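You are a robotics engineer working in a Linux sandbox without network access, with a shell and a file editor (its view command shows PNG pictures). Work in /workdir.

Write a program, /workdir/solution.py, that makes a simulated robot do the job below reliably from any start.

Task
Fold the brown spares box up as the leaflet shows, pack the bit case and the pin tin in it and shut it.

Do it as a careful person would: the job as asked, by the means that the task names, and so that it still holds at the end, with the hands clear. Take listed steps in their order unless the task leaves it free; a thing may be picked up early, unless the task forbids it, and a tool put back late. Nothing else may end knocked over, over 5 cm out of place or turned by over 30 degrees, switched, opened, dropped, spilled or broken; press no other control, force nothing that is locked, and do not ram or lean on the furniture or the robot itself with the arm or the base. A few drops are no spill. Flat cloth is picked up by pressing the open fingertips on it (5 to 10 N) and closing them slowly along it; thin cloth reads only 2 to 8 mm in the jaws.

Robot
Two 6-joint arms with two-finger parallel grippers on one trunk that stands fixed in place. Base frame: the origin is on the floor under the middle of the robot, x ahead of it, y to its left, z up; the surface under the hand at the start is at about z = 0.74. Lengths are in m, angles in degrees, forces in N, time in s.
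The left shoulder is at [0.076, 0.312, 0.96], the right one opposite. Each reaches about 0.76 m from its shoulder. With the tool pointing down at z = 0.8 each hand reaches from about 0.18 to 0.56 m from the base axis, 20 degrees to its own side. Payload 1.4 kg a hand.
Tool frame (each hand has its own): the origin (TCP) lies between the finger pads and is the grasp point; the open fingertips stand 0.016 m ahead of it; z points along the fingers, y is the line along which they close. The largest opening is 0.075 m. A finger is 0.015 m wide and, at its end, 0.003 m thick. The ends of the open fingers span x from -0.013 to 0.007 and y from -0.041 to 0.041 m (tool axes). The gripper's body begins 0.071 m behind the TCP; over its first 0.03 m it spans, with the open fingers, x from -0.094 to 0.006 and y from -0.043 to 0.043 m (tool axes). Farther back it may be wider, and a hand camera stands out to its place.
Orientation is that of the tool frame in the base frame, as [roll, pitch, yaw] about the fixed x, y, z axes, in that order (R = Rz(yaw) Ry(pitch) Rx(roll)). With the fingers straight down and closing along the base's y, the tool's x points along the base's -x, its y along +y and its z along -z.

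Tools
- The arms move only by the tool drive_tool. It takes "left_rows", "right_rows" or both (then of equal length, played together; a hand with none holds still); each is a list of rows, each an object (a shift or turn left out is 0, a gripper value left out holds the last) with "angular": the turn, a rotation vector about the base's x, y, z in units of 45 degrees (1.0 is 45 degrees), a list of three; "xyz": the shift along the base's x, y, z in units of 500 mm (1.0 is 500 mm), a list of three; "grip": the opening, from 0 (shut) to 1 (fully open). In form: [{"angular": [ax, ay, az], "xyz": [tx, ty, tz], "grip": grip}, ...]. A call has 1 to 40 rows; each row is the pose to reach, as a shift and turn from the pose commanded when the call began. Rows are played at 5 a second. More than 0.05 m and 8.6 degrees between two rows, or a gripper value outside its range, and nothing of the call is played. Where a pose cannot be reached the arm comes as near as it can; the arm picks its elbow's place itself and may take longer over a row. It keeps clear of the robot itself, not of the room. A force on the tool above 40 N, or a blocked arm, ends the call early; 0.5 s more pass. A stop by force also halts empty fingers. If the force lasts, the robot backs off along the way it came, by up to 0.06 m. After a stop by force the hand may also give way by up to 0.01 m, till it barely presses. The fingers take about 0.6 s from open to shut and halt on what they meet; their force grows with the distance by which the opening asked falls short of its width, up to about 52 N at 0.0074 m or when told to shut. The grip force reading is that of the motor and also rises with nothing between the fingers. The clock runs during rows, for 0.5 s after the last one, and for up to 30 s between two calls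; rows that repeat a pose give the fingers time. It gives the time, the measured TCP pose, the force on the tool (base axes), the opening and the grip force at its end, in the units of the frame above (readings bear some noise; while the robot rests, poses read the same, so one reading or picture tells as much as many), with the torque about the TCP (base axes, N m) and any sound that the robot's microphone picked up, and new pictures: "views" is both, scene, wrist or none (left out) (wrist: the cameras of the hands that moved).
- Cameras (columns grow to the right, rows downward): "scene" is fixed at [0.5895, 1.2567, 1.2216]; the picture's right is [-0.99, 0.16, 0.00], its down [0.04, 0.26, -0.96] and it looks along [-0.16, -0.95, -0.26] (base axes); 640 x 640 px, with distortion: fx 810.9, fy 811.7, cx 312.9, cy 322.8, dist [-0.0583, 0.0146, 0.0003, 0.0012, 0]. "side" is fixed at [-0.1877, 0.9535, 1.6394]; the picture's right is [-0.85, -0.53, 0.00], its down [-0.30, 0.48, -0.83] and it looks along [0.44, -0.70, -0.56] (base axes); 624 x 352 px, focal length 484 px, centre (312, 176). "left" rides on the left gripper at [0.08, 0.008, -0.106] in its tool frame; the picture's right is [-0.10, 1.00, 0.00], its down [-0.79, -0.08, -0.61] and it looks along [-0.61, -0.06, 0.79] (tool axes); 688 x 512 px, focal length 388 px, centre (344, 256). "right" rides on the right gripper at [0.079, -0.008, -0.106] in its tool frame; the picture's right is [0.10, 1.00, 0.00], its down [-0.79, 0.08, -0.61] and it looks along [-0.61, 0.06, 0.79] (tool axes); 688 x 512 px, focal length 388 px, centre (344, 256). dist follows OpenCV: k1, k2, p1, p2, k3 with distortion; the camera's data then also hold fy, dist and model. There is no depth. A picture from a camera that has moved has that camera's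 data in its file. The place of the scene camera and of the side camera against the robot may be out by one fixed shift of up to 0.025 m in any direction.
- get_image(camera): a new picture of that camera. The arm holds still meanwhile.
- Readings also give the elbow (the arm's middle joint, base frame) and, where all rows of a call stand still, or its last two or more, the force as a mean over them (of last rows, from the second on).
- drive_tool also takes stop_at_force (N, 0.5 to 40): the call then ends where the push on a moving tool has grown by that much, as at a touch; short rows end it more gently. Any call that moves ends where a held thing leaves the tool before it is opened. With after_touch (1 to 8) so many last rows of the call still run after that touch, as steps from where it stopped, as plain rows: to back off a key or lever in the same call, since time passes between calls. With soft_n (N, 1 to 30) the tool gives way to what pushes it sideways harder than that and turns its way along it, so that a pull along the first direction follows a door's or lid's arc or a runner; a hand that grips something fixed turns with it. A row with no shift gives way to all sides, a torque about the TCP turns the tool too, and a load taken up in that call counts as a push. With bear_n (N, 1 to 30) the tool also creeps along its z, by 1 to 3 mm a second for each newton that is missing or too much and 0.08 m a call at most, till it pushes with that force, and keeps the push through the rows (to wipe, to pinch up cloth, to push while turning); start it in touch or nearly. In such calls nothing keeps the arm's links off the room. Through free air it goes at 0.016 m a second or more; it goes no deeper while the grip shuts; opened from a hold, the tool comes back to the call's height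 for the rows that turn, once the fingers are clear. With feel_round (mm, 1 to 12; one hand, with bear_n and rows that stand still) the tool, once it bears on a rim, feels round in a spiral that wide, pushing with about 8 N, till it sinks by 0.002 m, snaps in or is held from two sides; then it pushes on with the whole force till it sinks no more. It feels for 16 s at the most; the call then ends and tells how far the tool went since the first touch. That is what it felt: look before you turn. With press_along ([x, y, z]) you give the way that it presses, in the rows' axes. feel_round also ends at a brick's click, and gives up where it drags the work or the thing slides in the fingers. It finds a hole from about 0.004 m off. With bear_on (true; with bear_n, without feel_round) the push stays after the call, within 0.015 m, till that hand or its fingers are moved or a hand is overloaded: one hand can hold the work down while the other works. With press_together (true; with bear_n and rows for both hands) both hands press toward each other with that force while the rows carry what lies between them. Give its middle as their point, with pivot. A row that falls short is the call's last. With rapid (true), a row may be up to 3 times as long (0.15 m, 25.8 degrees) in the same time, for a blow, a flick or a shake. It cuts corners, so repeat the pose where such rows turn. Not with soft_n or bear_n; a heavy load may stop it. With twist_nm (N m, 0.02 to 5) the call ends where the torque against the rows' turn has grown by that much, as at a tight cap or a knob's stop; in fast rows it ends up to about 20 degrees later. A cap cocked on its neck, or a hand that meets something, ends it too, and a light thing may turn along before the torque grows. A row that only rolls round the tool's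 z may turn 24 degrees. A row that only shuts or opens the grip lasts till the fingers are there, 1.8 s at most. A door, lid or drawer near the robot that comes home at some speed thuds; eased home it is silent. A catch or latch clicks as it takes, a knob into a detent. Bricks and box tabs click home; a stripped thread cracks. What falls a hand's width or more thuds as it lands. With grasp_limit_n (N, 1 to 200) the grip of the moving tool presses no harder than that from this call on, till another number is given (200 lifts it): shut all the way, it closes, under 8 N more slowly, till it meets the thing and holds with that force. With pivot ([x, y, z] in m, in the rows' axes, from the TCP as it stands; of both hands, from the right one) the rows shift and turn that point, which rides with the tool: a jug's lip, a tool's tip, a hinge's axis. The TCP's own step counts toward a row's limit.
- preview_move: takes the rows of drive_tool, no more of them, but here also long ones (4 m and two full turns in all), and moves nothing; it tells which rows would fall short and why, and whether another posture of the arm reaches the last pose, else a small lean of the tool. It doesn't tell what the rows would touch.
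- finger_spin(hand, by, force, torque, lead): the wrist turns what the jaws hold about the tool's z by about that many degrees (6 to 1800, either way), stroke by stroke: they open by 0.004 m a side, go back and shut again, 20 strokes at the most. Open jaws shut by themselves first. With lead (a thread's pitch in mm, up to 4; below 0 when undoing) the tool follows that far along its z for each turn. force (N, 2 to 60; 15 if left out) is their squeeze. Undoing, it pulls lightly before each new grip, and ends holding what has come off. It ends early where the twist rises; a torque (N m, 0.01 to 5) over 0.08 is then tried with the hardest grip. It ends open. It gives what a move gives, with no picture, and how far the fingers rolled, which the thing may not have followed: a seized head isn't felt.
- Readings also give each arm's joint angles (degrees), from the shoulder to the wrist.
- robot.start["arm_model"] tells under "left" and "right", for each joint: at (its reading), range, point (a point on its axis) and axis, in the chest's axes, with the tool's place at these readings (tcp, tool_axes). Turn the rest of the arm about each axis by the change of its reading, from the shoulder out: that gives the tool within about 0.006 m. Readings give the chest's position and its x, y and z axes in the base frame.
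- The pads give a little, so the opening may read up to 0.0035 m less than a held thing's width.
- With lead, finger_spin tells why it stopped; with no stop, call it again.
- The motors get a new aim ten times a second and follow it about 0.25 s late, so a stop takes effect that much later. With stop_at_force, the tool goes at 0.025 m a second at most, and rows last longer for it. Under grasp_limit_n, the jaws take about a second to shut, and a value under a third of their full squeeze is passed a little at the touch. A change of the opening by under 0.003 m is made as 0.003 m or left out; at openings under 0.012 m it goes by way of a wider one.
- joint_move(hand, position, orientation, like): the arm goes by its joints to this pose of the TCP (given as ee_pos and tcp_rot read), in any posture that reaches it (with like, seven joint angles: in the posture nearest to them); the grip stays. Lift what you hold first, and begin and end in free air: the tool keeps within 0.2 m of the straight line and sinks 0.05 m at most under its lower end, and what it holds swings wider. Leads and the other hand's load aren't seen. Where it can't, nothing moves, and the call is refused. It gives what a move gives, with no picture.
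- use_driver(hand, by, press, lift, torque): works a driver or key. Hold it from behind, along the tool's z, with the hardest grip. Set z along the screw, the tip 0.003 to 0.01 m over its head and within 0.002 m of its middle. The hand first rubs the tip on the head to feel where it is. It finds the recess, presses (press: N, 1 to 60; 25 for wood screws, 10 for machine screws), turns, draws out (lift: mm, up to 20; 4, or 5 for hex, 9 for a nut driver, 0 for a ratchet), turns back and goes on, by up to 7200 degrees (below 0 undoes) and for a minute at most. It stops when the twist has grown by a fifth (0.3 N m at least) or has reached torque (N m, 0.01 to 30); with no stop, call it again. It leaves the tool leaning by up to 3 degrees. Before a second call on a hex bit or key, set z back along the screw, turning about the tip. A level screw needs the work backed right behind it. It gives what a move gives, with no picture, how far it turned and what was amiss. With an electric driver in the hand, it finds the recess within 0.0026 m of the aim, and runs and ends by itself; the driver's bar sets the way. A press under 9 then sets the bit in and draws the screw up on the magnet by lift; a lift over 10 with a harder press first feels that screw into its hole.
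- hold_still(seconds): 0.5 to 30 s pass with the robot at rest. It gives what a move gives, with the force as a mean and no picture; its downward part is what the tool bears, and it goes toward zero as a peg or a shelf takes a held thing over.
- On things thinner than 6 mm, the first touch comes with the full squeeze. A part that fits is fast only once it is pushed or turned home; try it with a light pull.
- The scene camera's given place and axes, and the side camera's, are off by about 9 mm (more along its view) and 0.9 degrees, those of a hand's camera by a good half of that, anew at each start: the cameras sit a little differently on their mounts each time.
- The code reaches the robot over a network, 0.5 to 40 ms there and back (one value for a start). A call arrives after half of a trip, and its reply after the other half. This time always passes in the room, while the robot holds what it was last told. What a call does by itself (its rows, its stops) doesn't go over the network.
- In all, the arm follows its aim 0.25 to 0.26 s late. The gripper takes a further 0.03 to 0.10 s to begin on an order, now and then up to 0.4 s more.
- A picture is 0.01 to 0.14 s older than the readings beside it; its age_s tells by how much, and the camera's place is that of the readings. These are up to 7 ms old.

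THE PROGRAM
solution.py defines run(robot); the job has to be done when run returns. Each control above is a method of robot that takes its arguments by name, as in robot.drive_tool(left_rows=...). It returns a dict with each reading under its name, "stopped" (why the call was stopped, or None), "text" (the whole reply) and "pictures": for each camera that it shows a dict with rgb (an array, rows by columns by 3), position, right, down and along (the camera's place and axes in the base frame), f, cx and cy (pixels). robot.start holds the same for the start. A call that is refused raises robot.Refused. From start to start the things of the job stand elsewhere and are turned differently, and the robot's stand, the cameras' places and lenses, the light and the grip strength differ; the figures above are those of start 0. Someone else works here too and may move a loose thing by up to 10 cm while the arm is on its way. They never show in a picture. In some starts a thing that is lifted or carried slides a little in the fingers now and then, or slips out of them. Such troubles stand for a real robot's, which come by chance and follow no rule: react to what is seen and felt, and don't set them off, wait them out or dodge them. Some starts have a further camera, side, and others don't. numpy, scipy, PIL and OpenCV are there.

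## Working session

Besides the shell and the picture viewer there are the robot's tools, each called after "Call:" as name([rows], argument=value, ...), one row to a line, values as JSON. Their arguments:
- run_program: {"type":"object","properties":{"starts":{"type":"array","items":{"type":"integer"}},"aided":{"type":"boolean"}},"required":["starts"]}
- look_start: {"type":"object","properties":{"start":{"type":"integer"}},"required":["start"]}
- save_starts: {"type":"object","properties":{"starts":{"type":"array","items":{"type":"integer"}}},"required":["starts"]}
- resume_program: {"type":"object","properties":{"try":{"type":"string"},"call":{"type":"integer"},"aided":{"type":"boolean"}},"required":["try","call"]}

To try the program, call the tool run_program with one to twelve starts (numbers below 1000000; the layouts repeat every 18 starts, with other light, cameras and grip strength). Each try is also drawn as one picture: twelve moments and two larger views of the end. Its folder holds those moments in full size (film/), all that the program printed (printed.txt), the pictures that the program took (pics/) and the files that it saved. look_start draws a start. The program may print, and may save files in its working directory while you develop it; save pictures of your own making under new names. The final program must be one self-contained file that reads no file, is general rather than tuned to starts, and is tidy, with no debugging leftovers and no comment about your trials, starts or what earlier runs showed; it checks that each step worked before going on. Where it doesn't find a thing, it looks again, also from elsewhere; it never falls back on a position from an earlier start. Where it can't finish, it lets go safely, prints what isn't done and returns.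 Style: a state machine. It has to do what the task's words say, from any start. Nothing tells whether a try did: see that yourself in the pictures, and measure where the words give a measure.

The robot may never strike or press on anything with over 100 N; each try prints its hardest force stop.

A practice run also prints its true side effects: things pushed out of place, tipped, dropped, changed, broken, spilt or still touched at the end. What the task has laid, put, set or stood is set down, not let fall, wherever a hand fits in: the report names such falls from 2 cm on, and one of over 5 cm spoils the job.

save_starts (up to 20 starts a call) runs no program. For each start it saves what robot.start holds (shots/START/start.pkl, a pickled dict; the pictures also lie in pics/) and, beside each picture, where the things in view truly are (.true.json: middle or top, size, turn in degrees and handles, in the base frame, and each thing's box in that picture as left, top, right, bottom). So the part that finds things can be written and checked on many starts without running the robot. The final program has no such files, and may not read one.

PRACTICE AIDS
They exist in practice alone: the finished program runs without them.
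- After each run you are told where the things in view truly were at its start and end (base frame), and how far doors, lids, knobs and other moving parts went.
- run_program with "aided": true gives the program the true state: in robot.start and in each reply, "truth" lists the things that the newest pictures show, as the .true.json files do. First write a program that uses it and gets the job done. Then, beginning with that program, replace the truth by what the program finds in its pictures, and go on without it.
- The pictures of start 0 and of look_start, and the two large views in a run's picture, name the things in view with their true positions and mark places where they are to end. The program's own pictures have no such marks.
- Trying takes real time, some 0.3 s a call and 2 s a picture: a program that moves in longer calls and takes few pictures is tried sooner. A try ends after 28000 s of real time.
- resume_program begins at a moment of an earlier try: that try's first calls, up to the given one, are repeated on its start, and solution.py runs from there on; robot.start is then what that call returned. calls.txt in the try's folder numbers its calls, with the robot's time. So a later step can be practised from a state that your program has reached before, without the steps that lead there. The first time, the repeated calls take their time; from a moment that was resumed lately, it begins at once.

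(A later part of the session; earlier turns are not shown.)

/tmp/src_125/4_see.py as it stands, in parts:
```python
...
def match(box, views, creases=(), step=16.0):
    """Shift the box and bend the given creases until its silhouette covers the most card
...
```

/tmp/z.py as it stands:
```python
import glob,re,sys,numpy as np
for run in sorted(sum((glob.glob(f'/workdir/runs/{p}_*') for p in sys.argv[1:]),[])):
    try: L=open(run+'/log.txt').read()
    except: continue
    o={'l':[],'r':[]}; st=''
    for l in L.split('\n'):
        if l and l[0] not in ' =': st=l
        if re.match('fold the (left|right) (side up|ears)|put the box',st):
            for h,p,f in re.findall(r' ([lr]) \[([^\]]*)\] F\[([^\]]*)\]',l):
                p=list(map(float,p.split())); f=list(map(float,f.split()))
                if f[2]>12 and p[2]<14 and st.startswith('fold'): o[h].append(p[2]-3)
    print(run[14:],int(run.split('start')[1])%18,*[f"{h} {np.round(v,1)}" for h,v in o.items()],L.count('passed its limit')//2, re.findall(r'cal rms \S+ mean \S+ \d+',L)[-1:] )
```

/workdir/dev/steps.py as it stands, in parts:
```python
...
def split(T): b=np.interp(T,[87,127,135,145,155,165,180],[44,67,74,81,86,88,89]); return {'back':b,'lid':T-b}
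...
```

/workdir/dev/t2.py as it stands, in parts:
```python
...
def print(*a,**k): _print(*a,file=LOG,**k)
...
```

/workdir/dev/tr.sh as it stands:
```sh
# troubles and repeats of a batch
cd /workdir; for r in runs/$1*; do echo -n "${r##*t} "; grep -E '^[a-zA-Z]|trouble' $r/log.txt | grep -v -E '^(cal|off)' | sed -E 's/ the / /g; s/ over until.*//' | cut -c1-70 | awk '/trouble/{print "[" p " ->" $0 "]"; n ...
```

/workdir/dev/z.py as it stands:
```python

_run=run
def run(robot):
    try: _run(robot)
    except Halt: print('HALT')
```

Call:
run_program(starts=[155,173,191,166,168,143], aided=true)

```text
start 155: the program ran to its end; ended at 550 s after 267 calls; force stops 0; side effects: none; picture: runs/126_start155/film.png
truly, at the start (base frame, m): brown spares box middle [0.457, 0.059, 0.741], turned 163.0 degrees; bit case middle [0.609, -0.18, 0.749], turned 4.0 degrees; brown spares box inside top [0.456, 0.057, 0.743], turned 163.0 degrees; pin tin middle [0.635, 0.152, 0.749], turned 112.0 degrees; brown spares box right front ear middle [0.375, 0.174, 0.741], turned to -0.0 degrees (shut 90.0, open 0.0); brown spares box right side middle [0.349, 0.092, 0.741], turned to 0.0 degrees (shut 90.0, open 0.0); brown spares box front wall middle [0.482, 0.138, 0.741], turned to -0.0 degrees (shut 90.0, open 0.0); brown spares box wall top middle [0.489, 0.162, 0.741], turned to -0.0 degrees (shut 90.0, open 0.0); brown spares box inner wall middle [0.496, 0.185, 0.741], turned to 0.0 degrees (shut 90.0, open 0.0); brown spares box right back ear middle [0.325, 0.013, 0.741], turned to 0.0 degrees (shut 90.0, open 0.0); brown spares box back wall middle [0.432, -0.021, 0.741], turned to -0.0 degrees (shut 90.0, open 0.0); box leaflet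 middle [0.626, -0.468, 0.873], turned -93.0 degrees; brown spares box right lid wing middle [0.31, -0.067, 0.741], turned to 0.0 degrees (shut 90.0, open 0.0); brown spares box left front ear middle [0.59, 0.106, 0.741], turned to -0.0 degrees (shut 90.0, open 0.0); brown spares box left side middle [0.565, 0.025, 0.741], turned to 0.0 degrees (shut 90.0, open 0.0); brown spares box lid middle [0.409, -0.095, 0.741], turned to -0.0 degrees (shut 90.0, open 0.0)
truly, at the end (base frame, m): brown spares box middle [0.379, 0.093, 0.741], turned -92.0 degrees; bit case middle [0.609, -0.18, 0.749], turned 4.0 degrees; brown spares box inside top [0.381, 0.093, 0.743], turned -92.0 degrees; pin tin middle [0.482, 0.417, 0.749], turned 114.0 degrees; brown spares box right side middle [0.376, -0.002, 0.763], turned to 79.5 degrees (shut 90.0, open 0.0); brown spares box left side middle [0.382, 0.189, 0.763], turned to 78.0 degrees (shut 90.0, open 0.0); brown spares box left front ear middle [0.322, 0.164, 0.768], turned to 86.9 degrees (shut 90.0, open 0.0); brown spares box right front ear middle [0.317, 0.026, 0.768], turned to 86.1 degrees (shut 90.0, open 0.0); brown spares box right back ear middle [0.435, 0.02, 0.767], turned to 91.1 degrees (shut 90.0, open 0.0); brown spares box left back ear middle [0.439, 0.164, 0.768], turned to 91.6 degrees (shut 90.0, open 0.0); brown spares box front wall middle [0.296, 0.096, 0.742], turned to 0.0 degrees (shut 90.0, open 0.0); brown spares box back wall middle [0.462, 0.091, 0.742], turned to 0.1 degrees (shut 90.0, open 0.0); brown spares box wall top middle [0.271, 0.096, 0.742], turned to 0.5 degrees (shut 90.0, open 0.0); brown spares box inner wall middle [0.247, 0.097, 0.742], turned to 0.2 degrees (shut 90.0, open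 0.0); brown spares box right lid wing middle [0.54, -0.014, 0.742], turned to 0.6 degrees (shut 90.0, open 0.0); brown spares box left lid wing middle [0.546, 0.191, 0.742], turned to 0.9 degrees (shut 90.0, open 0.0)
truly, parts that move: brown spares box right front ear turns from 90 (shut) to 0 (open) degrees: -0 at the start, -7.3 to 152.6 on the way, 86.1 at the end; brown spares box right side turns from 90 (shut) to 0 (open) degrees: 0 at the start, -0.1 to 137.9 on the way, 79.5 at the end; brown spares box front wall turns from 90 (shut) to 0 (open) degrees: -0 at the start, -0.1 to 0.1 on the way, 0 at the end; brown spares box wall top turns from 90 (shut) to 0 (open) degrees: -0 at the start, -0.2 to 0.7 on the way, 0.5 at the end; brown spares box inner wall turns from 90 (shut) to 0 (open) degrees: 0 at the start, 0 to 0.3 on the way, 0.2 at the end; brown spares box right back ear turns from 90 (shut) to 0 (open) degrees: 0 at the start, -7.3 to 161.1 on the way, 91.1 at the end; brown spares box back wall turns from 90 (shut) to 0 (open) degrees: -0 at the start, -0.2 to 0.3 on the way, 0.1 at the end; brown spares box right lid wing turns from 90 (shut) to 0 (open) degrees: 0 at the start, 0 to 0.7 on the way, 0.6 at the end
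calls 267 real 739 troubles 0 == #267 t=550 real=739 bc [ 615.1 -188.2] err[1.4 0.1] 1 pt [491.8 420. ] err[10.3 -0.1] 1

start 173: the program ran to its end; ended at 533 s after 258 calls; force stops 1, the hardest at 40 N; side effects: none; picture: runs/126_start173/film.png
truly, at the start (base frame, m): brown spares box middle [0.457, 0.059, 0.741], turned 163.0 degrees; bit case middle [0.609, -0.18, 0.749], turned 4.0 degrees; brown spares box inside top [0.456, 0.057, 0.743], turned 163.0 degrees; pin tin middle [0.635, 0.152, 0.749], turned 112.0 degrees; box leaflet middle [0.626, -0.468, 0.873], turned -93.0 degrees; brown spares box lid flap middle [0.387, -0.165, 0.741], turned to 0.0 degrees (shut 90.0, open 0.0); brown spares box right front ear middle [0.375, 0.174, 0.741], turned to -0.0 degrees (shut 90.0, open 0.0); brown spares box lid middle [0.409, -0.095, 0.741], turned to -0.0 degrees (shut 90.0, open 0.0)
truly, at the end (base frame, m): brown spares box middle [0.379, 0.095, 0.741], turned -91.0 degrees; bit case middle [0.609, -0.18, 0.749], turned 4.0 degrees; brown spares box inside top [0.381, 0.095, 0.743], turned -91.0 degrees; pin tin middle [0.34, 0.397, 0.749], turned 113.0 degrees; brown spares box right side middle [0.377, -0.001, 0.763], turned to 78.2 degrees (shut 90.0, open 0.0); brown spares box left side middle [0.381, 0.191, 0.763], turned to 77.8 degrees (shut 90.0, open 0.0); brown spares box left front ear middle [0.321, 0.166, 0.768], turned to 87.4 degrees (shut 90.0, open 0.0); brown spares box right front ear middle [0.319, 0.027, 0.768], turned to 89.0 degrees (shut 90.0, open 0.0); brown spares box right back ear middle [0.434, 0.022, 0.767], turned to 93.5 degrees (shut 90.0, open 0.0); brown spares box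 left back ear middle [0.438, 0.166, 0.768], turned to 90.2 degrees (shut 90.0, open 0.0); brown spares box front wall middle [0.296, 0.097, 0.742], turned to 0.1 degrees (shut 90.0, open 0.0); brown spares box back wall middle [0.462, 0.094, 0.742], turned to 0.1 degrees (shut 90.0, open 0.0); brown spares box wall top middle [0.271, 0.097, 0.742], turned to 0.3 degrees (shut 90.0, open 0.0); brown spares box inner wall middle [0.246, 0.098, 0.742], turned to 0.2 degrees (shut 90.0, open 0.0); brown spares box right lid wing middle [0.541, -0.01, 0.742], turned to 0.6 degrees (shut 90.0, open 0.0); brown spares box left lid wing middle [0.545, 0.195, 0.742], turned to 0.9 degrees (shut 90.0, open 0.0)
truly, parts that move: brown spares box lid flap turns from 90 (shut) to 0 (open) degrees: 0 at the start, 0 to 0.5 on the way, 0.5 at the end; brown spares box right front ear turns from 90 (shut) to 0 (open) degrees: -0 at the start, -2.7 to 158 on the way, 89 at the end; brown spares box lid turns from 90 (shut) to 0 (open) degrees: -0 at the start, -0.2 to 0.2 on the way, -0.1 at the end; brown spares box right side turns from 90 (shut) to 0 (open) degrees: 0 at the start, -0.1 to 135.7 on the way, 78.2 at the end; brown spares box right lid wing turns from 90 (shut) to 0 (open) degrees: 0 at the start, 0 to 0.8 on the way, 0.6 at the end; brown spares box inner wall turns from 90 (shut) to 0 (open) degrees: 0 at the start, 0 to 0.3 on the way, 0.2 at the end; brown spares box wall top turns from 90 (shut) to 0 (open) degrees: -0 at the start, -0.1 to 0.5 on the way, 0.3 at the end; brown spares box front wall turns from 90 (shut) to 0 (open) degrees: -0 at the start, -0.2 to 0.2 on the way, 0.1 at the end
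calls 258 real 715 troubles 1 == #258 t=533 real=715 bc [ 617.8 -187.1] err[3.8 3.3] 1 pt [350.6 398.9] err[9.1 1.1] 1

start 191: the program ran to its end; ended at 489 s after 236 calls; force stops 0; side effects: none; picture: runs/126_start191/film.png
truly, at the start (base frame, m): brown spares box middle [0.457, 0.059, 0.741], turned 163.0 degrees; bit case middle [0.609, -0.18, 0.749], turned 4.0 degrees; brown spares box inside top [0.456, 0.057, 0.743], turned 163.0 degrees; pin tin middle [0.635, 0.152, 0.749], turned 112.0 degrees; brown spares box right side middle [0.349, 0.092, 0.741], turned to 0.0 degrees (shut 90.0, open 0.0); brown spares box right front ear middle [0.375, 0.174, 0.741], turned to -0.0 degrees (shut 90.0, open 0.0); brown spares box right back ear middle [0.325, 0.013, 0.741], turned to 0.0 degrees (shut 90.0, open 0.0); brown spares box front wall middle [0.482, 0.138, 0.741], turned to -0.0 degrees (shut 90.0, open 0.0); brown spares box wall top middle [0.489, 0.162, 0.741], turned to -0.0 degrees (shut 90.0, open 0.0); brown spares box right lid wing middle [0.31, -0.067, 0.741], turned to 0.0 degrees (shut 90.0, open 0.0); brown spares box back wall middle [0.432, -0.021, 0.741], turned to -0.0 degrees (shut 90.0, open 0.0); brown spares box inner wall middle [0.496, 0.185, 0.741], turned to 0.0 degrees (shut 90.0, open 0.0); brown spares box lid middle [0.409, -0.095, 0.741], turned to -0.0 degrees (shut 90.0, open 0.0); brown spares box left side middle [0.565, 0.025, 0.741], turned to 0.0 degrees (shut 90.0, open 0.0); brown spares box left front ear middle [0.59, 0.106, 0.741], turned to -0.0 degrees (shut 90.0, open 0.0); brown spares box left back ear middle [0.54, -0.054, 0.741], turned to 0.0 degrees (shut 90.0,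 open 0.0)
truly, at the end (base frame, m): brown spares box middle [0.378, 0.094, 0.741], turned -91.0 degrees; bit case middle [0.609, -0.18, 0.749], turned 4.0 degrees; brown spares box inside top [0.38, 0.094, 0.743], turned -91.0 degrees; pin tin middle [0.341, 0.393, 0.749], turned 112.0 degrees; brown spares box right side middle [0.376, -0.002, 0.763], turned to 78.1 degrees (shut 90.0, open 0.0); brown spares box left side middle [0.381, 0.19, 0.763], turned to 78.6 degrees (shut 90.0, open 0.0); brown spares box left front ear middle [0.319, 0.165, 0.768], turned to 84.6 degrees (shut 90.0, open 0.0); brown spares box right front ear middle [0.318, 0.026, 0.768], turned to 88.9 degrees (shut 90.0, open 0.0); brown spares box right back ear middle [0.433, 0.021, 0.767], turned to 93.0 degrees (shut 90.0, open 0.0); brown spares box left back ear middle [0.438, 0.164, 0.767], turned to 91.2 degrees (shut 90.0, open 0.0); brown spares box front wall middle [0.295, 0.096, 0.742], turned to 0.0 degrees (shut 90.0, open 0.0); brown spares box back wall middle [0.462, 0.092, 0.742], turned to 0.1 degrees (shut 90.0, open 0.0); brown spares box wall top middle [0.27, 0.097, 0.742], turned to -0.1 degrees (shut 90.0, open 0.0); brown spares box inner wall middle [0.246, 0.097, 0.742], turned to 0.2 degrees (shut 90.0, open 0.0); brown spares box right lid wing middle [0.54, -0.013, 0.742], turned to 0.5 degrees (shut 90.0, open 0.0); brown spares box left lid wing middle [0.545, 0.193, 0.742], turned to 0.6 degrees (shut 90.0, open 0.0)
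truly, parts that move: brown spares box right side turns from 90 (shut) to 0 (open) degrees: 0 at the start, -0.1 to 135.5 on the way, 78.1 at the end; brown spares box right front ear turns from 90 (shut) to 0 (open) degrees: -0 at the start, -2.3 to 157.3 on the way, 88.9 at the end; brown spares box right back ear turns from 90 (shut) to 0 (open) degrees: 0 at the start, -2.3 to 164.3 on the way, 93 at the end; brown spares box front wall turns from 90 (shut) to 0 (open) degrees: -0 at the start, -0.1 to 0.3 on the way, 0 at the end; brown spares box wall top turns from 90 (shut) to 0 (open) degrees: -0 at the start, -0.1 to -0 on the way, -0.1 at the end; brown spares box right lid wing turns from 90 (shut) to 0 (open) degrees: 0 at the start, 0 to 0.6 on the way, 0.5 at the end; brown spares box back wall turns from 90 (shut) to 0 (open) degrees: -0 at the start, -0 to 0.2 on the way, 0.1 at the end; brown spares box inner wall turns from 90 (shut) to 0 (open) degrees: 0 at the start, 0 to 0.3 on the way, 0.2 at the end
calls 236 real 664 troubles 0 == #236 t=489 real=664 bc [ 616.  -185.3] err[2.2 5. ] 0 pt [351. 390.] err[4.6 2.9] 2

start 166: the program ran to its end; ended at 416 s after 197 calls; force stops 0; side effects: none; picture: runs/126_start166/film.png
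truly, at the start (base frame, m): brown spares box middle [0.465, -0.073, 0.741], turned -85.0 degrees; bit case middle [0.621, -0.22, 0.749], turned -168.0 degrees; brown spares box inside top [0.466, -0.073, 0.743], turned -85.0 degrees; pin tin middle [0.529, 0.251, 0.749], turned -38.0 degrees; box leaflet middle [0.626, -0.512, 0.873], turned -91.0 degrees; brown spares box right front ear middle [0.39, -0.194, 0.741], turned to -0.0 degrees (shut 90.0, open 0.0); brown spares box right side middle [0.475, -0.186, 0.741], turned to 0.0 degrees (shut 90.0, open 0.0)
truly, at the end (base frame, m): brown spares box middle [0.388, 0.087, 0.741], turned -90.0 degrees; bit case middle [0.353, -0.285, 0.749], turned -167.0 degrees; brown spares box inside top [0.389, 0.087, 0.743], turned -90.0 degrees; pin tin middle [0.353, 0.389, 0.749], turned 18.0 degrees; brown spares box right side middle [0.387, -0.009, 0.763], turned to 78.9 degrees (shut 90.0, open 0.0); brown spares box left side middle [0.388, 0.183, 0.763], turned to 77.9 degrees (shut 90.0, open 0.0); brown spares box right front ear middle [0.328, 0.018, 0.768], turned to 87.6 degrees (shut 90.0, open 0.0); brown spares box left front ear middle [0.326, 0.157, 0.768], turned to 83.5 degrees (shut 90.0, open 0.0); brown spares box right back ear middle [0.445, 0.015, 0.767], turned to 92.4 degrees (shut 90.0, open 0.0); brown spares box left back ear middle [0.445, 0.159, 0.768], turned to 92.3 degrees (shut 90.0, open 0.0); brown spares box front wall middle [0.304, 0.087, 0.742], turned to 0.0 degrees (shut 90.0, open 0.0); brown spares box back wall middle [0.471, 0.087, 0.742], turned to 0.1 degrees (shut 90.0, open 0.0); brown spares box wall top middle [0.279, 0.087, 0.742], turned to -0.0 degrees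 (shut 90.0, open 0.0); brown spares box inner wall middle [0.255, 0.087, 0.742], turned to -0.0 degrees (shut 90.0, open 0.0); brown spares box right lid wing middle [0.551, -0.016, 0.742], turned to 0.0 degrees (shut 90.0, open 0.0); brown spares box left lid wing middle [0.552, 0.189, 0.742], turned to 0.0 degrees (shut 90.0, open 0.0)
truly, parts that move: brown spares box right front ear turns from 90 (shut) to 0 (open) degrees: -0 at the start, -5.4 to 155.2 on the way, 87.6 at the end; brown spares box right side turns from 90 (shut) to 0 (open) degrees: 0 at the start, -0.1 to 137 on the way, 78.9 at the end; brown spares box inner wall turns from 90 (shut) to 0 (open) degrees: 0 at the start, 0 to 0 on the way, -0 at the end; brown spares box wall top turns from 90 (shut) to 0 (open) degrees: -0 at the start, -0 to -0 on the way, -0 at the end; brown spares box front wall turns from 90 (shut) to 0 (open) degrees: -0 at the start, -0 to 0.2 on the way, 0 at the end; brown spares box left front ear turns from 90 (shut) to 0 (open) degrees: -0 at the start, -2.3 to 148.2 on the way, 83.5 at the end; brown spares box right back ear turns from 90 (shut) to 0 (open) degrees: 0 at the start, -5.4 to 163.3 on the way, 92.4 at the end; brown spares box left side turns from 90 (shut) to 0 (open) degrees: 0 at the start, -0.1 to 135.5 on the way, 77.9 at the end
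calls 197 real 544 troubles 0 == #197 t=416 real=544 bc [ 349.8 -287.9] err[ 1.5 -0.5] -0 pt [347.2 395.5] err[-0.8 10.3] 0

start 168: the program ran to its end; ended at 369 s after 173 calls; force stops 0; side effects: none; picture: runs/126_start168/film.png
truly, at the start (base frame, m): brown spares box middle [0.332, -0.014, 0.741], turned -87.0 degrees; bit case middle [0.641, -0.097, 0.749], turned -43.0 degrees; brown spares box inside top [0.334, -0.014, 0.743], turned -87.0 degrees; pin tin middle [0.457, 0.258, 0.749], turned -36.0 degrees; brown spares box left side middle [0.327, 0.099, 0.741], turned to 0.0 degrees (shut 90.0, open 0.0); brown spares box left back ear middle [0.409, 0.102, 0.741], turned to 0.0 degrees (shut 90.0, open 0.0); brown spares box left front ear middle [0.242, 0.095, 0.741], turned to -0.0 degrees (shut 90.0, open 0.0); brown spares box left lid wing middle [0.491, 0.096, 0.741], turned to 0.0 degrees (shut 90.0, open 0.0); brown spares box back wall middle [0.415, -0.01, 0.741], turned to -0.0 degrees (shut 90.0, open 0.0); brown spares box front wall middle [0.249, -0.018, 0.741], turned to -0.0 degrees (shut 90.0, open 0.0); brown spares box wall top middle [0.224, -0.019, 0.741], turned to -0.0 degrees (shut 90.0, open 0.0); brown spares box lid middle [0.493, -0.007, 0.741], turned to -0.0 degrees (shut 90.0, open 0.0); brown spares box inner wall middle [0.2, -0.02, 0.741], turned to 0.0 degrees (shut 90.0, open 0.0); box leaflet middle [0.559, -0.41, 0.873], turned -100.0 degrees; brown spares box lid flap middle [0.567, -0.004, 0.741], turned to 0.0 degrees (shut 90.0, open 0.0); brown spares box right side middle [0.337, -0.127, 0.741], turned to 0.0 degrees (shut 90.0, open 0.0)
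truly, at the end (base frame, m): brown spares box middle [0.389, 0.075, 0.741], turned -90.0 degrees; bit case middle [0.641, -0.097, 0.749], turned -43.0 degrees; brown spares box inside top [0.391, 0.075, 0.743], turned -90.0 degrees; pin tin middle [0.356, 0.389, 0.749], turned 17.0 degrees; brown spares box right side middle [0.389, -0.02, 0.763], turned to 79.2 degrees (shut 90.0, open 0.0); brown spares box left side middle [0.389, 0.171, 0.763], turned to 78.0 degrees (shut 90.0, open 0.0); brown spares box right front ear middle [0.328, 0.006, 0.768], turned to 85.3 degrees (shut 90.0, open 0.0); brown spares box left front ear middle [0.329, 0.145, 0.768], turned to 86.2 degrees (shut 90.0, open 0.0); brown spares box left back ear middle [0.446, 0.147, 0.767], turned to 91.7 degrees (shut 90.0, open 0.0); brown spares box right back ear middle [0.446, 0.004, 0.767], turned to 91.4 degrees (shut 90.0, open 0.0); brown spares box front wall middle [0.306, 0.075, 0.742], turned to 0.0 degrees (shut 90.0, open 0.0); brown spares box back wall middle [0.472, 0.075, 0.742], turned to 0.1 degrees (shut 90.0, open 0.0); brown spares box wall top middle [0.281, 0.075, 0.742], turned to -0.0 degrees (shut 90.0, open 0.0); brown spares box inner wall middle [0.256, 0.075, 0.742], turned to -0.0 degrees (shut 90.0, open 0.0); brown spares box left lid wing middle [0.553, 0.178, 0.742], turned to 0.0 degrees (shut 90.0, open 0.0); brown spares box right lid wing middle [0.553, -0.027, 0.742], turned to 0.0 degrees (shut 90.0, open 0.0)
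truly, parts that move: brown spares box left side turns from 90 (shut) to 0 (open) degrees: 0 at the start, -0.1 to 135.6 on the way, 78 at the end; brown spares box left back ear turns from 90 (shut) to 0 (open) degrees: 0 at the start, -2.4 to 162.4 on the way, 91.7 at the end; brown spares box left front ear turns from 90 (shut) to 0 (open) degrees: -0 at the start, -2.5 to 152.8 on the way, 86.2 at the end; brown spares box left lid wing turns from 90 (shut) to 0 (open) degrees: 0 at the start, 0 to 0 on the way, 0 at the end; brown spares box back wall turns from 90 (shut) to 0 (open) degrees: -0 at the start, -0 to 0.2 on the way, 0.1 at the end; brown spares box front wall turns from 90 (shut) to 0 (open) degrees: -0 at the start, -0 to 0.2 on the way, 0 at the end; brown spares box wall top turns from 90 (shut) to 0 (open) degrees: -0 at the start, -0 to -0 on the way, -0 at the end; brown spares box lid turns from 90 (shut) to 0 (open) degrees: -0 at the start, -0.1 to -0 on the way, -0.1 at the end
calls 173 real 477 troubles 0 == #173 t=369 real=477 bc [633.1 -93.5] err[-4.1  0. ] 1 pt [351.6 397. ] err[-0.2  6.2] 2

start 143: the program ran to its end; ended at 443 s after 212 calls; force stops 0; side effects: none; picture: runs/126_start143/film.png
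truly, at the start (base frame, m): brown spares box middle [0.468, 0.057, 0.741], turned -62.0 degrees; bit case middle [0.561, -0.224, 0.749], turned 20.0 degrees; brown spares box inside top [0.47, 0.058, 0.743], turned -62.0 degrees; pin tin middle [0.419, 0.22, 0.749], turned 113.0 degrees; brown spares box left front ear middle [0.339, 0.116, 0.741], turned to -0.0 degrees (shut 90.0, open 0.0); box leaflet middle [0.624, -0.506, 0.873], turned -92.0 degrees; brown spares box left side middle [0.414, 0.157, 0.741], turned to 0.0 degrees (shut 90.0, open 0.0); brown spares box wall top middle [0.373, 0.006, 0.741], turned to -0.0 degrees (shut 90.0, open 0.0); brown spares box front wall middle [0.395, 0.018, 0.741], turned to -0.0 degrees (shut 90.0, open 0.0); brown spares box inner wall middle [0.351, -0.005, 0.741], turned to 0.0 degrees (shut 90.0, open 0.0); brown spares box left back ear middle [0.487, 0.196, 0.741], turned to 0.0 degrees (shut 90.0, open 0.0); brown spares box back wall middle [0.541, 0.097, 0.741], turned to -0.0 degrees (shut 90.0, open 0.0); brown spares box right front ear middle [0.447, -0.082, 0.741], turned to -0.0 degrees (shut 90.0, open 0.0); brown spares box left lid wing middle [0.564, 0.226, 0.741], turned to 0.0 degrees (shut 90.0, open 0.0); brown spares box right side middle [0.522, -0.042, 0.741], turned to 0.0 degrees (shut 90.0, open 0.0); brown spares box lid middle [0.61, 0.134, 0.741], turned to -0.0 degrees (shut 90.0, open 0.0)
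truly, at the end (base frame, m): brown spares box middle [0.381, 0.087, 0.741], turned -87.0 degrees; bit case middle [0.561, -0.224, 0.749], turned 20.0 degrees; brown spares box inside top [0.382, 0.087, 0.743], turned -87.0 degrees; pin tin middle [0.35, 0.389, 0.749], turned -162.0 degrees; brown spares box right side middle [0.386, -0.009, 0.763], turned to 78.7 degrees (shut 90.0, open 0.0); brown spares box left side middle [0.375, 0.183, 0.763], turned to 77.3 degrees (shut 90.0, open 0.0); brown spares box right front ear middle [0.325, 0.015, 0.768], turned to 87.1 degrees (shut 90.0, open 0.0); brown spares box left front ear middle [0.318, 0.153, 0.768], turned to 89.3 degrees (shut 90.0, open 0.0); brown spares box left back ear middle [0.432, 0.163, 0.768], turned to 96.6 degrees (shut 90.0, open 0.0); brown spares box right back ear middle [0.443, 0.019, 0.767], turned to 89.8 degrees (shut 90.0, open 0.0); brown spares box front wall middle [0.297, 0.082, 0.742], turned to 0.4 degrees (shut 90.0, open 0.0); brown spares box wall top middle [0.273, 0.081, 0.742], turned to 0.0 degrees (shut 90.0, open 0.0); brown spares box back wall middle [0.464, 0.092, 0.742], turned to 0.1 degrees (shut 90.0, open 0.0); brown spares box inner wall middle [0.248, 0.08, 0.742], turned to 0.0 degrees (shut 90.0, open 0.0); brown spares box left lid wing middle [0.539, 0.199, 0.742], turned to 0.0 degrees (shut 90.0, open 0.0); brown spares box right lid wing middle [0.55, -0.006, 0.742], turned to 0.1 degrees (shut 90.0, open 0.0)
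truly, parts that move: brown spares box left front ear turns from 90 (shut) to 0 (open) degrees: -0 at the start, -0.9 to 158 on the way, 89.3 at the end; brown spares box left side turns from 90 (shut) to 0 (open) degrees: 0 at the start, -0.1 to 134.7 on the way, 77.3 at the end; brown spares box wall top turns from 90 (shut) to 0 (open) degrees: -0 at the start, -0 to -0 on the way, 0 at the end; brown spares box front wall turns from 90 (shut) to 0 (open) degrees: -0 at the start, -0 to 0.5 on the way, 0.4 at the end; brown spares box inner wall turns from 90 (shut) to 0 (open) degrees: 0 at the start, 0 to 0 on the way, 0 at the end; brown spares box left back ear turns from 90 (shut) to 0 (open) degrees: 0 at the start, -0.9 to 169.9 on the way, 96.6 at the end; brown spares box back wall turns from 90 (shut) to 0 (open) degrees: -0 at the start, -0.2 to 0.3 on the way, 0.1 at the end; brown spares box right front ear turns from 90 (shut) to 0 (open) degrees: -0 at the start, -4.7 to 154.2 on the way, 87.1 at the end
calls 212 real 578 troubles 1 == #212 t=443 real=578 bc [ 559.8 -222.4] err[-3.7  0.9] -1 pt [349.1 397.1] err[-1.  -6.9] 1
```

```bash
cd /workdir; python3 /tmp/z.py 126; for r in runs/126_*; do echo $r; grep '^cal rms' $r/log.txt | tail -2; done; sh dev/tr.sh 126; grep -n -B5 -A3 'passed its limit' runs/126_start173/log.txt | cut -c1-200 | head -30
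```

```text
126_start143 17 l [ 0.2 -0.1] r [ 0.3 -0.6  0.3] 0 ['cal rms 1.01 mean 0.75 16']
126_start155 11 l [0.9 0.6] r [0.  0.4] 0 ['cal rms 1.16 mean 0.84 16']
126_start166 4 l [0.  0.1] r [-0.4  0.4] 0 ['cal rms 1.28 mean 0.98 18']
126_start168 6 l [0.5 0.8] r [-0.3 -0.2] 0 ['cal rms 1.00 mean 0.74 17']
126_start173 11 l [1.  0.8] r [-0.4 -0.1] 1 ['cal rms 0.99 mean 0.72 16']
126_start191 11 l [1.6 1.6] r [0.2 0.4] 0 ['cal rms 0.95 mean 0.75 14']
runs/126_start143
cal rms 1.01 mean 0.73 16 [] [-0.6  5.4] [ 6.3 -4.3 -7.5] [-0.4 -0.5  0.1  1.  -0.5 -0. ] [ 6.1  0.1 -0.1] [-0.4  2.7  2.8] [ 0.1 -1.  -0.1 -1.4  1.1  3.4] [-6.1 -0.2 -0.2]
cal rms 1.01 mean 0.75 16 [0.3 0.8] [-1.   5.2] [ 6.3 -4.1 -7.8] [-0.4 -0.5  0.1  1.  -0.5 -0.1] [ 6.1 -0.2 -0.8] [-0.3  4.2  1.1] [ 0.2 -0.9 -0.2 -1.3  1.   3.4] [-6.   0.1 -3.1]
runs/126_start155
cal rms 1.11 mean 0.80 16 [] [ 9.3 27.6] [-5.1  2.5 -5.6] [-0.3 -0.6  0.3 -3.1 -1.5  0.9] [-1.4 -1.4  3.2] [ 4.9 -3.6 -2.4] [-0.3  0.1 -0.2 -1.2  2.2 -0.6] [1.  1.7 5. ]
cal rms 1.16 mean 0.84 16 [1.  0.2] [ 9.5 27.3] [-5.1  4.1 -7.7] [-0.3 -0.5 -0.  -2.8 -1.3  0.8] [-1.1 -1.5 -1.1] [ 4.9 -3.4 -2.7] [-0.3  0.1 -0.2 -1.2  2.2 -0.6] [0.8 1.7 4.4]
runs/126_start166
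cal rms 1.30 mean 0.99 18 [] [-2.   8.2] [ 0.   5.  -8.7] [ 0.1 -0.  -0.4  0.8  0.3  0.2] [ 2.3 -0.4  0. ] [ 5.2 -3.  -7.2] [ 0.2 -0.4  0.4 -1.6  0.6 -4.6] [-2.3  0.2  3.2]
cal rms 1.28 mean 0.98 18 [ 0.6 -0.2] [-2.   8.3] [ 0.   5.5 -9.2] [ 0.  -0.1 -0.5  1.   0.3  0.2] [ 2.5 -0.7 -1.8] [ 5.2 -3.5 -6.5] [ 0.2 -0.5  0.5 -1.6  0.6 -4.6] [-2.5  0.6  4. ]
runs/126_start168
cal rms 0.98 mean 0.73 17 [] [28.4  2.7] [ 8.9  0.9 -0. ] [ 0.2  0.2  0.1 -1.5  1.8  1.7] [-7.   0.1  5.4] [-2.4  0.3  0. ] [-0.4 -0.1  0.1  1.7 -0.8  0.8] [ 6.6 -0.2  1.6]
cal rms 1.00 mean 0.74 17 [ 1.3 -0.1] [28.5  2.7] [ 8.6  1.5 -0.7] [ 0.2  0.3  0.1 -1.4  1.9  1.6] [-6.9 -0.   4.2] [-2.4  0.2  0.1] [-0.5 -0.1  0.1  1.7 -0.8  0.8] [ 6.5 -0.   1.6]
runs/126_start173
cal rms 0.87 mean 0.65 16 [] [14.3 28.6] [-3.6 -2.8  1.8] [-0.2 -0.5  0.5 -3.4 -1.5  1.6] [-1.3 -2.2  5.1] [-4.2 -5.1  1.6] [-0.3  0.3  0.4 -1.9  2.   0.2] [1.  2.6 8.5]
cal rms 0.99 mean 0.72 16 [ 1.8 -0. ] [14.4 28.4] [-3.5 -0.8 -0.5] [-0.2 -0.4  0.2 -3.1 -1.4  1.5] [-1.1 -2.3  0.9] [-4.2 -5.2  1.6] [-0.3  0.3  0.4 -1.9  2.   0.2] [0.7 2.6 8.6]
runs/126_start191
cal rms 0.84 mean 0.65 14 [] [ 7.9 37. ] [-1.6  1.8  3.6] [-0.2 -0.5  0.2 -3.2 -1.3  0.9] [-1.5 -1.2  4.2] [-1.   5.3  6.4] [-0.3 -0.1 -0.3 -1.1  2.3  0.1] [1.  1.5 5.8]
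cal rms 0.95 mean 0.75 14 [2.6 0.5] [ 8.2 36.6] [-1.5  3.5  1.7] [-0.2 -0.4  0.  -3.  -1.3  0.8] [-1.4 -1.5  0.5] [-1.1  5.8  5.6] [-0.3 -0.1 -0.3 -1.   2.3  0.1] [1.  1.8 4.1]
143 [again fold left ears in] 
155 
166 
168 
173 [put box in place -> stopped in row 18 (right hand): force on tool passed its li] 
191 
38-  #84 t=129 saw [386.5  90.8] -59.8 box[2 0 -0]  
39-== #84 t=129 real=185 bc [ 617.8 -187.1] err[3.8 3.3] 1 pt [645.4 148.3] err[ 7.  -2.3] 0
40-put the box in place
41-  #85 l [48.5 76.  63.7] F[-2 -1  1] w0.0/41 r [201.  -71.8  61.3] F[0 0 0] w0.0/36  box[2 0 -0]
42-  #87 l [48.7 75.7 15.8] F[-2 -2  0] w0.0/40 r [201.5 -70.9  15.1] F[0 0 0] w0.0/36  box[2 0 -0]
43:  #88 >> stopped in row 18 (right hand): the force on the tool passed its limit at 40 N (the readings are from after the stop); the commanded pose is now the measured one []
44-  #88 l [24.7 91.1 10.7] F[0 0 0] w0.0/40 r [201.  -23.4   9.1] F[ 0 -3  0] w0.0/0  box[-6 6 11]
45:  trouble: stopped in row 18 (right hand): the force on the tool passed its limit at 40 N (the readings are from after the stop); the commanded pose is now the measured one
46-  #90 l [25.3 91.2 11. ] F[0 1 0] w16.0/0  box[-7 7 11]
47-  #91 l [14.5 87.3 82.7] F[ 0  0 -1] w16.0/0  box[-7 7 11]
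48-  #93 r [201.  -20.    9.4] F[-1  0  0] w16.0/0  box[-6 6 11]
```

```bash
cd /workdir; grep -n -A40 'fold the left ears' runs/126_start143/log.txt | cut -c1-220 | head -60; grep -A25 '^feel the base' runs/126_start143/log.txt | cut -c1-200
```

```text
104:fold the left ears in
105-  #156 l [-11.2 155.  108.6] F[0 0 0] w0.0/39 r [  1.5 -49.7  80.6] F[0 0 1] w0.0/39  box[1 -1 -0]
106-  #158 r [  1.5 -49.7  80.6] F[0 0 0] w0.0/38  box[1 -1 -0]
107-  #159 r [ -0.2 -51.1  16.2] F[-1 -2  0] w0.0/38  box[1 -1 -0]
108-  #160 r [ -2.7 -54.7   2.4] F[ 1  0 22] w0.0/38  box[1 -1 -0]
109-  #161 l [ 76.1 119.1  15.2] F[0 0 0] w0.0/39  box[1 -1 -0]
110-  #162 l [77.  85.7 21.1] F[6 5 0] w51.0/0 lbe=28 ls=95 box[1 -1 -0]
111-  #163 l [69.4 90.8 23.1] F[6 4 0] w56.0/0  box[-3 -1 2]
112-  #164 l [46.5 92.6 21.3] F[2 4 0] w16.0/0 lbe=12 ls=101 box[-4 -1 3]
113-  #165 l [66.1 74.5 80.3] F[1 0 0] w51.0/0 ls=77 box[-3 -1 2]
114-  #166 l [-103.8  124.5   10.4] F[ 0 -1  1] w0.0/39  box[-3 -1 2]
115-  #167 l [-38.6  75.2  23.5] F[0 0 0] w0.0/39 lfe=158 ls=68 box[-3 -1 2]
116-  #168 l [-103.3   77.8   79.5] F[ 0 -1 -1] w0.0/39 lfe=89 box[-3 -1 2]
117-  #169 l [-11.2  93.9  30.8] F[-1  1  0] w0.0/39 ls=86 box[-3 -1 2]
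118-  #170 l [-11.2 135.5  88.5] F[ 0 -1  0] w0.0/39 ls=77 box[-3 -1 2]
119-  #171 r [ -0.6 -50.6  71.7] F[ 0  0 -1] w0.0/38  box[-3 -1 2]
120-   refine 396 0.92
121-  #174 t=340 saw [380.3  88.6] 3.7 box[2 -0 -1] ls=81/77 lfe=2/89 lbe=1/12 
122-== #174 t=340 real=429 bc [ 559.8 -222.4] err[-3.7  0.9] -1 pt [349.2 399.1] err[-1.8 -8.8] 1
123:fold the left ears in
124-  #175 l [-10.6 156.9 108.9] F[ 1  0 -1] w0.0/39 r [  0.9 -50.2  80.6] F[0 0 0] w0.0/38  box[2 -0 -1]
125-  #177 r [  1.2 -50.7  80.4] F[0 0 0] w0.0/38  box[2 -0 -1]
126-  #178 r [  0.1 -51.   15.1] F[ 0  1 -1] w0.0/39  box[2 -0 -1]
127-  #179 r [ -0.5 -54.9   3.3] F[-1 -1 22] w0.0/39  box[2 -0 -1]
128-  #180 l [ 78.6 120.5  13.8] F[0 0 2] w0.0/38  box[2 -0 -1]
129-  #181 l [60.9 70.5 19.4] F[1 0 1] w51.2/0 lbe=115 ls=89 box[2 -0 -1]
130-  #182 l [20.1 73.  16.9] F[ 2 -1  0] w57.8/0 lbe=157 ls=75 box[2 -0 -1]
131-  #183 l [21.8 82.6 17.5] F[0 1 1] w16.0/0 lbe=170 ls=80 box[2 -0 -1]
132-  #184 l [62.5 73.1 79. ] F[ 0 -1  0] w50.8/0 lbe=97 ls=72 box[2 -0 -1]
133-  #185 l [-101.2  124.3   13.3] F[0 0 2] w0.0/38  box[2 -0 -1]
134-  #186 l [-40.4  76.9  22.6] F[-1  0  0] w0.0/38 lfe=150 ls=69 box[2 -0 -1]
135-  #187 l [-101.1   77.3   79.4] F[0 0 0] w0.0/39 lfe=89 box[2 -0 -1]
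136-  #188 l [-10.6  93.4  31.7] F[-1  1  1] w0.0/39 ls=91 box[2 -0 -1]
137-  #189 l [-11.6 136.   89.2] F[-1 -1 -1] w0.0/39 ls=77 box[2 -0 -1]
138-  #190 r [  2.5 -51.2  72. ] F[ 2  2 -1] w0.0/39  box[2 -0 -1]
139-   refine 450 0.89
140-  #193 t=392 saw [381.   88.1] 3.4 box[1 0 -0] ls=79/77 lfe=90/89 lbe=90/97 
141-== #193 t=392 real=504 bc [ 559.8 -222.4] err[-3.7  0.9] -1 pt [350.6 397.1] err[-2.5 -6.5] 0
142-fold the right ears in
143-  #194 r [  -0.3 -150.7  108.6] F[1 0 0] w0.0/34 l [-10.5  55.7  79.9] F[0 0 0] w0.0/39  box[1 0 -0]
144-  #196 l [-10.5  55.7  79.8] F[0 0 1] w0.0/38  box[1 0 -0]
145-  #197 l [-10.9  55.9  14.5] F[0 0 2] w0.0/39  box[1 0 -0]
146-  #198 l [-12.4  58.5   2.9] F[ 0  0 24] w0.0/39  box[1 0 -0]
147-  #199 r [  87.7 -115.9   14.1] F[-1  0  1] w0.0/34  box[1 0 -0]
148-  #200 r [ 66.2 -61.6  24.6] F[-4 -3  1] w50.5/0 rbe=94 rs=85 box[1 0 -0]
149-  #201 r [ 34.8 -67.8  16.6] F[2 1 0] w57.8/0 rbe=144 rs=80 box[1 0 -0]
150-  #202 r [ 35.7 -77.5  17.1] F[1 0 0] w16.5/0 rbe=159 rs=86 box[1 0 -0]
151-  #203 r [ 72.9 -67.7  80.4] F[ 1  0 -1] w51.0/0 rbe=90 rs=74 box[1 0 -0]
152-  #204 r [ -92.4 -117.7   14.4] F[0 0 2] w0.0/38  box[1 0 -0]
153-  #205 r [-30.1 -74.   23.9] F[-1  0  0] w0.0/39 rfe=154 rs=70 box[1 0 -0]
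154-  #206 r [-92.1 -70.6  79.6] F[ 0  0 -1] w0.0/38 rfe=87 box[1 0 -0]
155-  #207 r [ -1.6 -92.2  32.6] F[-1 -3  0] w0.0/38 rs=92 box[1 0 -0]
156-  #208 r [  -0.1 -130.9   89.8] F[3 2 0] w0.0/38 rs=79 box[1 0 -0]
157-  #209 l [-11.2  54.7  72.1] F[ 0  0 -2] w0.0/39  box[1 0 -0]
158-   refine 494 0.92
159-  #212 t=443 saw [380.6  89.3] 3.4 box[2 -1 -0] rs=81/79 rfe=87/87 rbe=90/90 
160-== #212 t=443 real=578 bc [ 559.8 -222.4] err[-3.7  0.9] -1 pt [349.1 397.1] err[-1.  -6.9] 1
feel the base
  #98 l [-10.7   5.3  78.9] F[ 1 -1  0] w0.0/38  box[1 1 0]
  #100 l [-10.8   5.4  78.8] F[0 0 0] w0.0/38  box[1 1 0]
  #101 l [-10.8   5.1  14.6] F[0 0 0] w0.0/39  box[1 1 0]
  #102 l [-12.4   7.    3.5] F[-1 -1 21] w0.0/38  box[1 1 0]
  #103 l [-12.9   5.9  71. ] F[0 0 0] w0.0/38  box[1 1 0]
  #105 r [-1.3  0.7 80.7] F[-1  0  0] w0.0/38  box[1 1 0]
  #107 r [-1.3  0.7 80.8] F[-1 -1 -1] w0.0/38  box[1 1 0]
  #108 r [-1.8  0.7 14.9] F[0 0 0] w0.0/38  box[1 1 0]
  #109 r [-2.3 -1.9  5.8] F[ 0  0 22] w0.0/39  box[1 1 0]
  #110 r [-2.1 -0.4 72.3] F[-1  0  0] w0.0/39  box[1 1 0]
cal rms 1.01 mean 0.75 16 [0.3 0.8] [-1.   5.2] [ 6.3 -4.1 -7.8] [-0.4 -0.5  0.1  1.  -0.5 -0.1] [ 6.1 -0.2 -0.8] [-0.3  4.2  1.1] [ 0.2 -0.9 -0.2 -1.3  1.   3.4] [-6.   0.1 -3.1]
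   refine 542 0.85
  #113 t=168 saw [384.6  87.1] 1.1 box[2 1 0]  
== #113 t=168 real=214 bc [ 559.8 -222.4] err[-3.7  0.9] -1 pt [352.6 396.3] err[-4.1 -5. ] 1
lift the left side
  #114 l [-9.6 69.9 69.5] F[0 0 0] w75.0/0 r [  -0.  -170.   128.5] F[ 1  1 -1] w0.0/38  box[2 1 0]
  #116 l [-10.3  70.2  13.2] F[0 0 0] w75.0/0  box[2 1 0]
  #117 l [-9.9 72.3  0.7] F[ 0 -1 24] w74.7/0  box[2 1 0]
  #118 l [-10.6  72.    1.3] F[ 0  1 21] w65.0/12 ls=3 box[2 5 0]
  #119 l [-11.3  75.4   0.6] F[ 2  0 19] w52.5/7 ls=38 box[2 4 0]
  #120 l [-10.8  72.2  58.6] F[ 0  1 -1] w74.5/0 ls=15 box[2 4 0]
   refine 487 0.98
  #123 t=200 saw [384.8  92. ] 1.4 box[2 -1 -0] ls=16/15 
== #123 t=200 real=246 bc [ 559.8 -222.4] err[-3.7  0.9] -1 pt [349.  397.6] err[-1.1 -7.4] 1
fold the left side up
```

```bash
cd /workdir; sed -n 1,62p runs/126_start143/log.txt | cut -c1-330
```

```text
== #0 t=0 real=0
find the blank
cal rms 1.01 mean 0.73 16 [] [-0.6  5.4] [ 6.3 -4.3 -7.5] [-0.4 -0.5  0.1  1.  -0.5 -0. ] [ 6.1  0.1 -0.1] [-0.4  2.7  2.8] [ 0.1 -1.  -0.1 -1.4  1.1  3.4] [-6.1 -0.2 -0.2]
   refine 542 1.0
  #57 t=71 saw [469.5  58.7] 28.2 box[-2 -1 -0]  
off [1.5 1.7] 0.2
== #57 t=71 real=107 bc [ 559.8 -222.4] err[-3.7  0.9] -1 pt [420.3 224. ] err[ 2.2 -1.4] 1
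move the pin tin out of the way
  #59 l [ 35.2 169.5  73.5] F[ 1 -1  0] w72.0/0  box[-0 -0 0]
  #61 l [ 35.  167.4  18.5] F[ 0 -1  1] w72.0/0  box[-0 -0 0]
  #62 l [ 33.9 167.8   4.4] F[-2  2  1] w72.0/0  box[-0 -0 0]
  #63 l [ 33.1 168.7   3.4] F[-1  1  1] w41.5/30  box[-0 -0 0]
  #64 l [ 33.3 170.6  17.2] F[ 0  0 -1] w41.5/30  box[-0 -0 0]
  #65 l [ 49.7 349.5  17.6] F[ 2  0 -1] w41.5/29  box[-0 -0 0]
  #66 l [ 50.5 350.6   3.4] F[0 0 1] w41.5/29  box[-0 -0 0]
  #67 l [ 50.5 350.2  74.8] F[0 0 0] w61.5/0  box[-0 -0 0]
   refine 552 0.9
  #71 t=93 saw [468.   60.1] 28.6 box[1 -2 -0]  
== #71 t=93 real=133 bc [ 559.8 -222.4] err[-3.7  0.9] -1 pt [350.1 392.5] err[-0.5 -2.3] -1
put the box in place
  #72 l [ -0.  113.9  62. ] F[0 0 0] w0.0/34 r [-47.  -76.8  65.3] F[2 0 0] w0.0/38  box[1 -2 -0]
  #74 l [  0.5 112.6  15.7] F[ 0 -1  0] w0.0/34 r [-48.9 -76.7  16. ] F[-1  0  0] w0.0/38  box[1 -2 -0]
  #75 l [-11.3 175.2   3.2] F[ 1 -5 13] w0.0/34 r [-137.2   19.7    7.1] F[ 5 -6 14] w0.0/38  box[-53 58 -21]
  #76 >> None ["right hand out of reach, approached as far as the arm can: row 1 (row 1: the arm would meet the robot's body; short by 0.006 m and 1.0 degrees)"]
  #76 l [-10.1 173.5   4.1] F[-1 -2 14] w0.0/33 r [-137.4   19.7    6.9] F[ 4 -6 14] w0.0/38  box[-53 58 -21]
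  #77 >> None ["right hand out of reach, approached as far as the arm can: row 1 (row 1: the arm would meet the robot's body; short by 0.011 m and 2.0 degrees)"]
  #77 l [ -9.6 172.1   4.5] F[ 0  0 14] w0.0/34 r [-137.5   19.7    6.9] F[ 4 -5 13] w0.0/38  box[-53 58 -21]
  #78 >> None ["right hand out of reach, approached as far as the arm can: row 1 (row 1: the arm would meet the robot's body; short by 0.011 m and 2.0 degrees)"]
  #78 l [ -8.7 171.1   4.6] F[-1  0 11] w0.0/34 r [-137.5   19.7    6.9] F[ 4 -6 13] w0.0/39  box[-53 58 -21]
  #79 l [-14.4 174.8  16.8] F[ 0  0 -1] w0.0/34 r [-117.7   13.7   14.9] F[0 0 0] w0.0/39  box[-53 59 -21]
  #80 l [-14.5 173.4  60.8] F[0 1 0] w0.0/34 r [-112.3   14.8   62.5] F[ 1  1 -2] w0.0/38  box[-53 59 -21]
   refine 546 0.92
  #84 t=115 saw [392.3  84.9] 6.8 box[1 1 0]  
== #84 t=115 real=158 bc [ 559.8 -222.4] err[-3.7  0.9] -1 pt [351.8 398.4] err[-4.  -7.3] 1
put the box in place
  #85 l [ -9.5 119.8  60.8] F[ 0 -1  1] w0.0/38 r [   0.8 -114.    64.6] F[ 0  1 -1] w0.0/38  box[1 1 0]
  #87 l [ -9.1 120.6  14.1] F[0 1 0] w0.0/38 r [  -0.4 -114.1   15.5] F[-1  0  1] w0.0/38  box[1 1 0]
  #88 l [ -3.  125.    5.2] F[-5  0 14] w0.0/38 r [ -18.6 -111.5    5.3] F[ 7 -2 11] w0.0/39  box[-2 3 -3]
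  #89 l [ 33.2 120.9   7.1] F[-2  0  2] w0.0/38 r [ -27.6 -109.2    5.6] F[ 7 -2 12] w0.0/39  box[-4 4 -7]
  #90 l [ 31.9 118.5   7.1] F[-1  1  4] w0.0/39 r [ -26.  -108.1    6.3] F[ 4 -2 14] w0.0/38  box[-4 4 -7]
  #91 l [ 29.7 116.4   6.7] F[1 1 3] w0.0/38 r [ -25.7 -108.1    6.4] F[ 3 -3 13] w0.0/39  box[-4 4 -7]
  #92 l [ -1.1 123.9  17.3] F[ 1  0 -1] w0.0/38 r [ -24.8 -109.1   15.7] F[-2  1 -2] w0.0/38  box[-5 4 -6]
  #93 l [ -4.8 123.7  62. ] F[0 0 0] w0.0/39 r [ -23.9 -108.4   62.1] F[-1  0  0] w0.0/39  box[-5 4 -6]
   refine 460 0.94
  #96 t=135 saw [384.9  87.1] 1.0 box[1 1 0]  
== #96 t=135 real=180 bc [ 559.8 -222.4] err[-3.7  0.9] -1 pt [349.6 399.9] err[-2.4 -9.4] 1
feel the base
  #98 l [-10.7   5.3  78.9] F[ 1 -1  0] w0.0/38  box[1 1 0]
  #100 l [-10.8   5.4  78.8] F[0 0 0] w0.0/38  box[1 1 0]
  #101 l [-10.8   5.1  14.6] F[0 0 0] w0.0/39  box[1 1 0]
  #102 l [-12.4   7.    3.5] F[-1 -1 21] w0.0/38  box[1 1 0]
  #103 l [-12.9   5.9  71. ] F[0 0 0] w0.0/38  box[1 1 0]
  #105 r [-1.3  0.7 80.7] F[-1  0  0] w0.0/38  box[1 1 0]
  #107 r [-1.3  0.7 80.8] F[-1 -1 -1] w0.0/38  box[1 1 0]
  #108 r [-1.8  0.7 14.9] F[0 0 0] w0.0/38  box[1 1 0]
  #109 r [-2.3 -1.9  5.8] F[ 0  0 22] w0.0/39  box[1 1 0]
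  #110 r [-2.1 -0.4 72.3] F[-1  0  0] w0.0/39  box[1 1 0]
cal rms 1.01 mean 0.75 16 [0.3 0.8] [-1.   5.2] [ 6.3 -4.1 -7.8] [-0.4 -0.5  0.1  1.  -0.5 -0.1] [ 6.1 -0.2 -0.8] [-0.3  4.2  1.1] [ 0.2 -0.9 -0.2 -1.3  1.   3.4] [-6.   0.1 -3.1]
   refine 542 0.85
  #113 t=168 saw [384.6  87.1] 1.1 box[2 1 0]  
== #113 t=168 real=214 bc [ 559.8 -222.4] err[-3.7  0.9] -1 pt [352.6 396.3] err[-4.1 -5. ] 1
lift the left side
```

```bash
cd /workdir; cat > /tmp/dr.py <<'E'
import glob,re,sys,numpy as np
for run in sorted(sum((glob.glob(f'/workdir/runs/{p}_*') for p in sys.argv[1:]),[])):
    try: L=open(run+'/log.txt').read().split('\n')
    except: continue
    o=[]
    for i,l in enumerate(L):
        m=re.match('fold the (left|right) (side up|ears)',l)
        if m:
            e=1 if m[1]=='left' else -1
            h=re.findall(r' ([lr]) \[([^\]]*)\] F',L[i+1])
            if len(h)==2:
                p=np.array(h[1][1].split(),float); exp=(0,e*5 if m[2]=='side up' else -e*50,80)
                o.append(f'{h[1][0]}{np.linalg.norm(p-exp):.1f}')
    print(run[14:],*o,'short',sum('out of reach' in l for l in L))
E
python3 /tmp/dr.py 110 111 112 113 114 115 116 118 125 126 | awk 'NF>3' | tail -70; cat runs/123_*/printed.txt | grep trouble | cut -c1-100 | sort | uniq -c
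```

```text
113_start119 l1.3 r1.3 l2.0 short 0
118_start118 r1.9 l1.8 r2.3 l1.1 short 1
118_start126 r2.0 l1.2 r1.6 l1.7 short 0
118_start129 r3.8 l1.0 r1.5 l1.8 short 0
118_start136 r2.3 l1.7 r1.4 l1.5 short 1
118_start139 r3.1 l2.0 r1.9 l1.6 short 0
118_start142 r2.8 l0.9 r1.4 l2.0 short 0
118_start143 r1.9 l1.4 r1.8 l1.9 short 5
118_start156 r1.7 l2.1 r0.9 l2.5 short 0
125_start155 r2.2 l0.5 r1.8 l1.3 short 2
125_start165 r2.1 r2.3 l0.6 r0.6 l1.4 short 0
125_start166 r1.4 l1.8 r0.7 l1.0 short 1
125_start167 r2.3 l0.8 r0.5 l0.9 short 0
125_start168 r2.2 l1.0 r0.7 l1.1 short 0
125_start170 r2.1 l1.0 r0.9 l1.4 short 0
125_start173 r1.9 l0.9 l2.8 r1.8 l1.4 short 0
125_start191 r1.9 l0.9 r0.6 l0.4 short 0
126_start143 r2.3 l11.9 r1.6 r1.1 l11.9 short 3
126_start155 r1.1 l1.5 r1.0 l0.4 short 3
126_start166 r1.8 l1.3 r0.6 l1.4 short 0
126_start168 r2.7 l0.7 r0.7 l1.1 short 0
126_start173 r2.8 l1.1 r1.0 l0.8 short 0
126_start191 r1.9 l1.4 r0.5 l2.8 short 0
      2   trouble: stopped in row 5 (left hand): the force on the tool passed its limit at 40 N (the reading
      1   trouble: stopped in row 9 (left hand): the force on the tool changed by as much as was asked; the 
      1   trouble: the bit case is not in the jaws
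      2   trouble: the box is not where it was
      1   trouble: the left hand fell short
      1   trouble: the pin tin is not in the jaws
      2   trouble: too few good pictures of the blank
```

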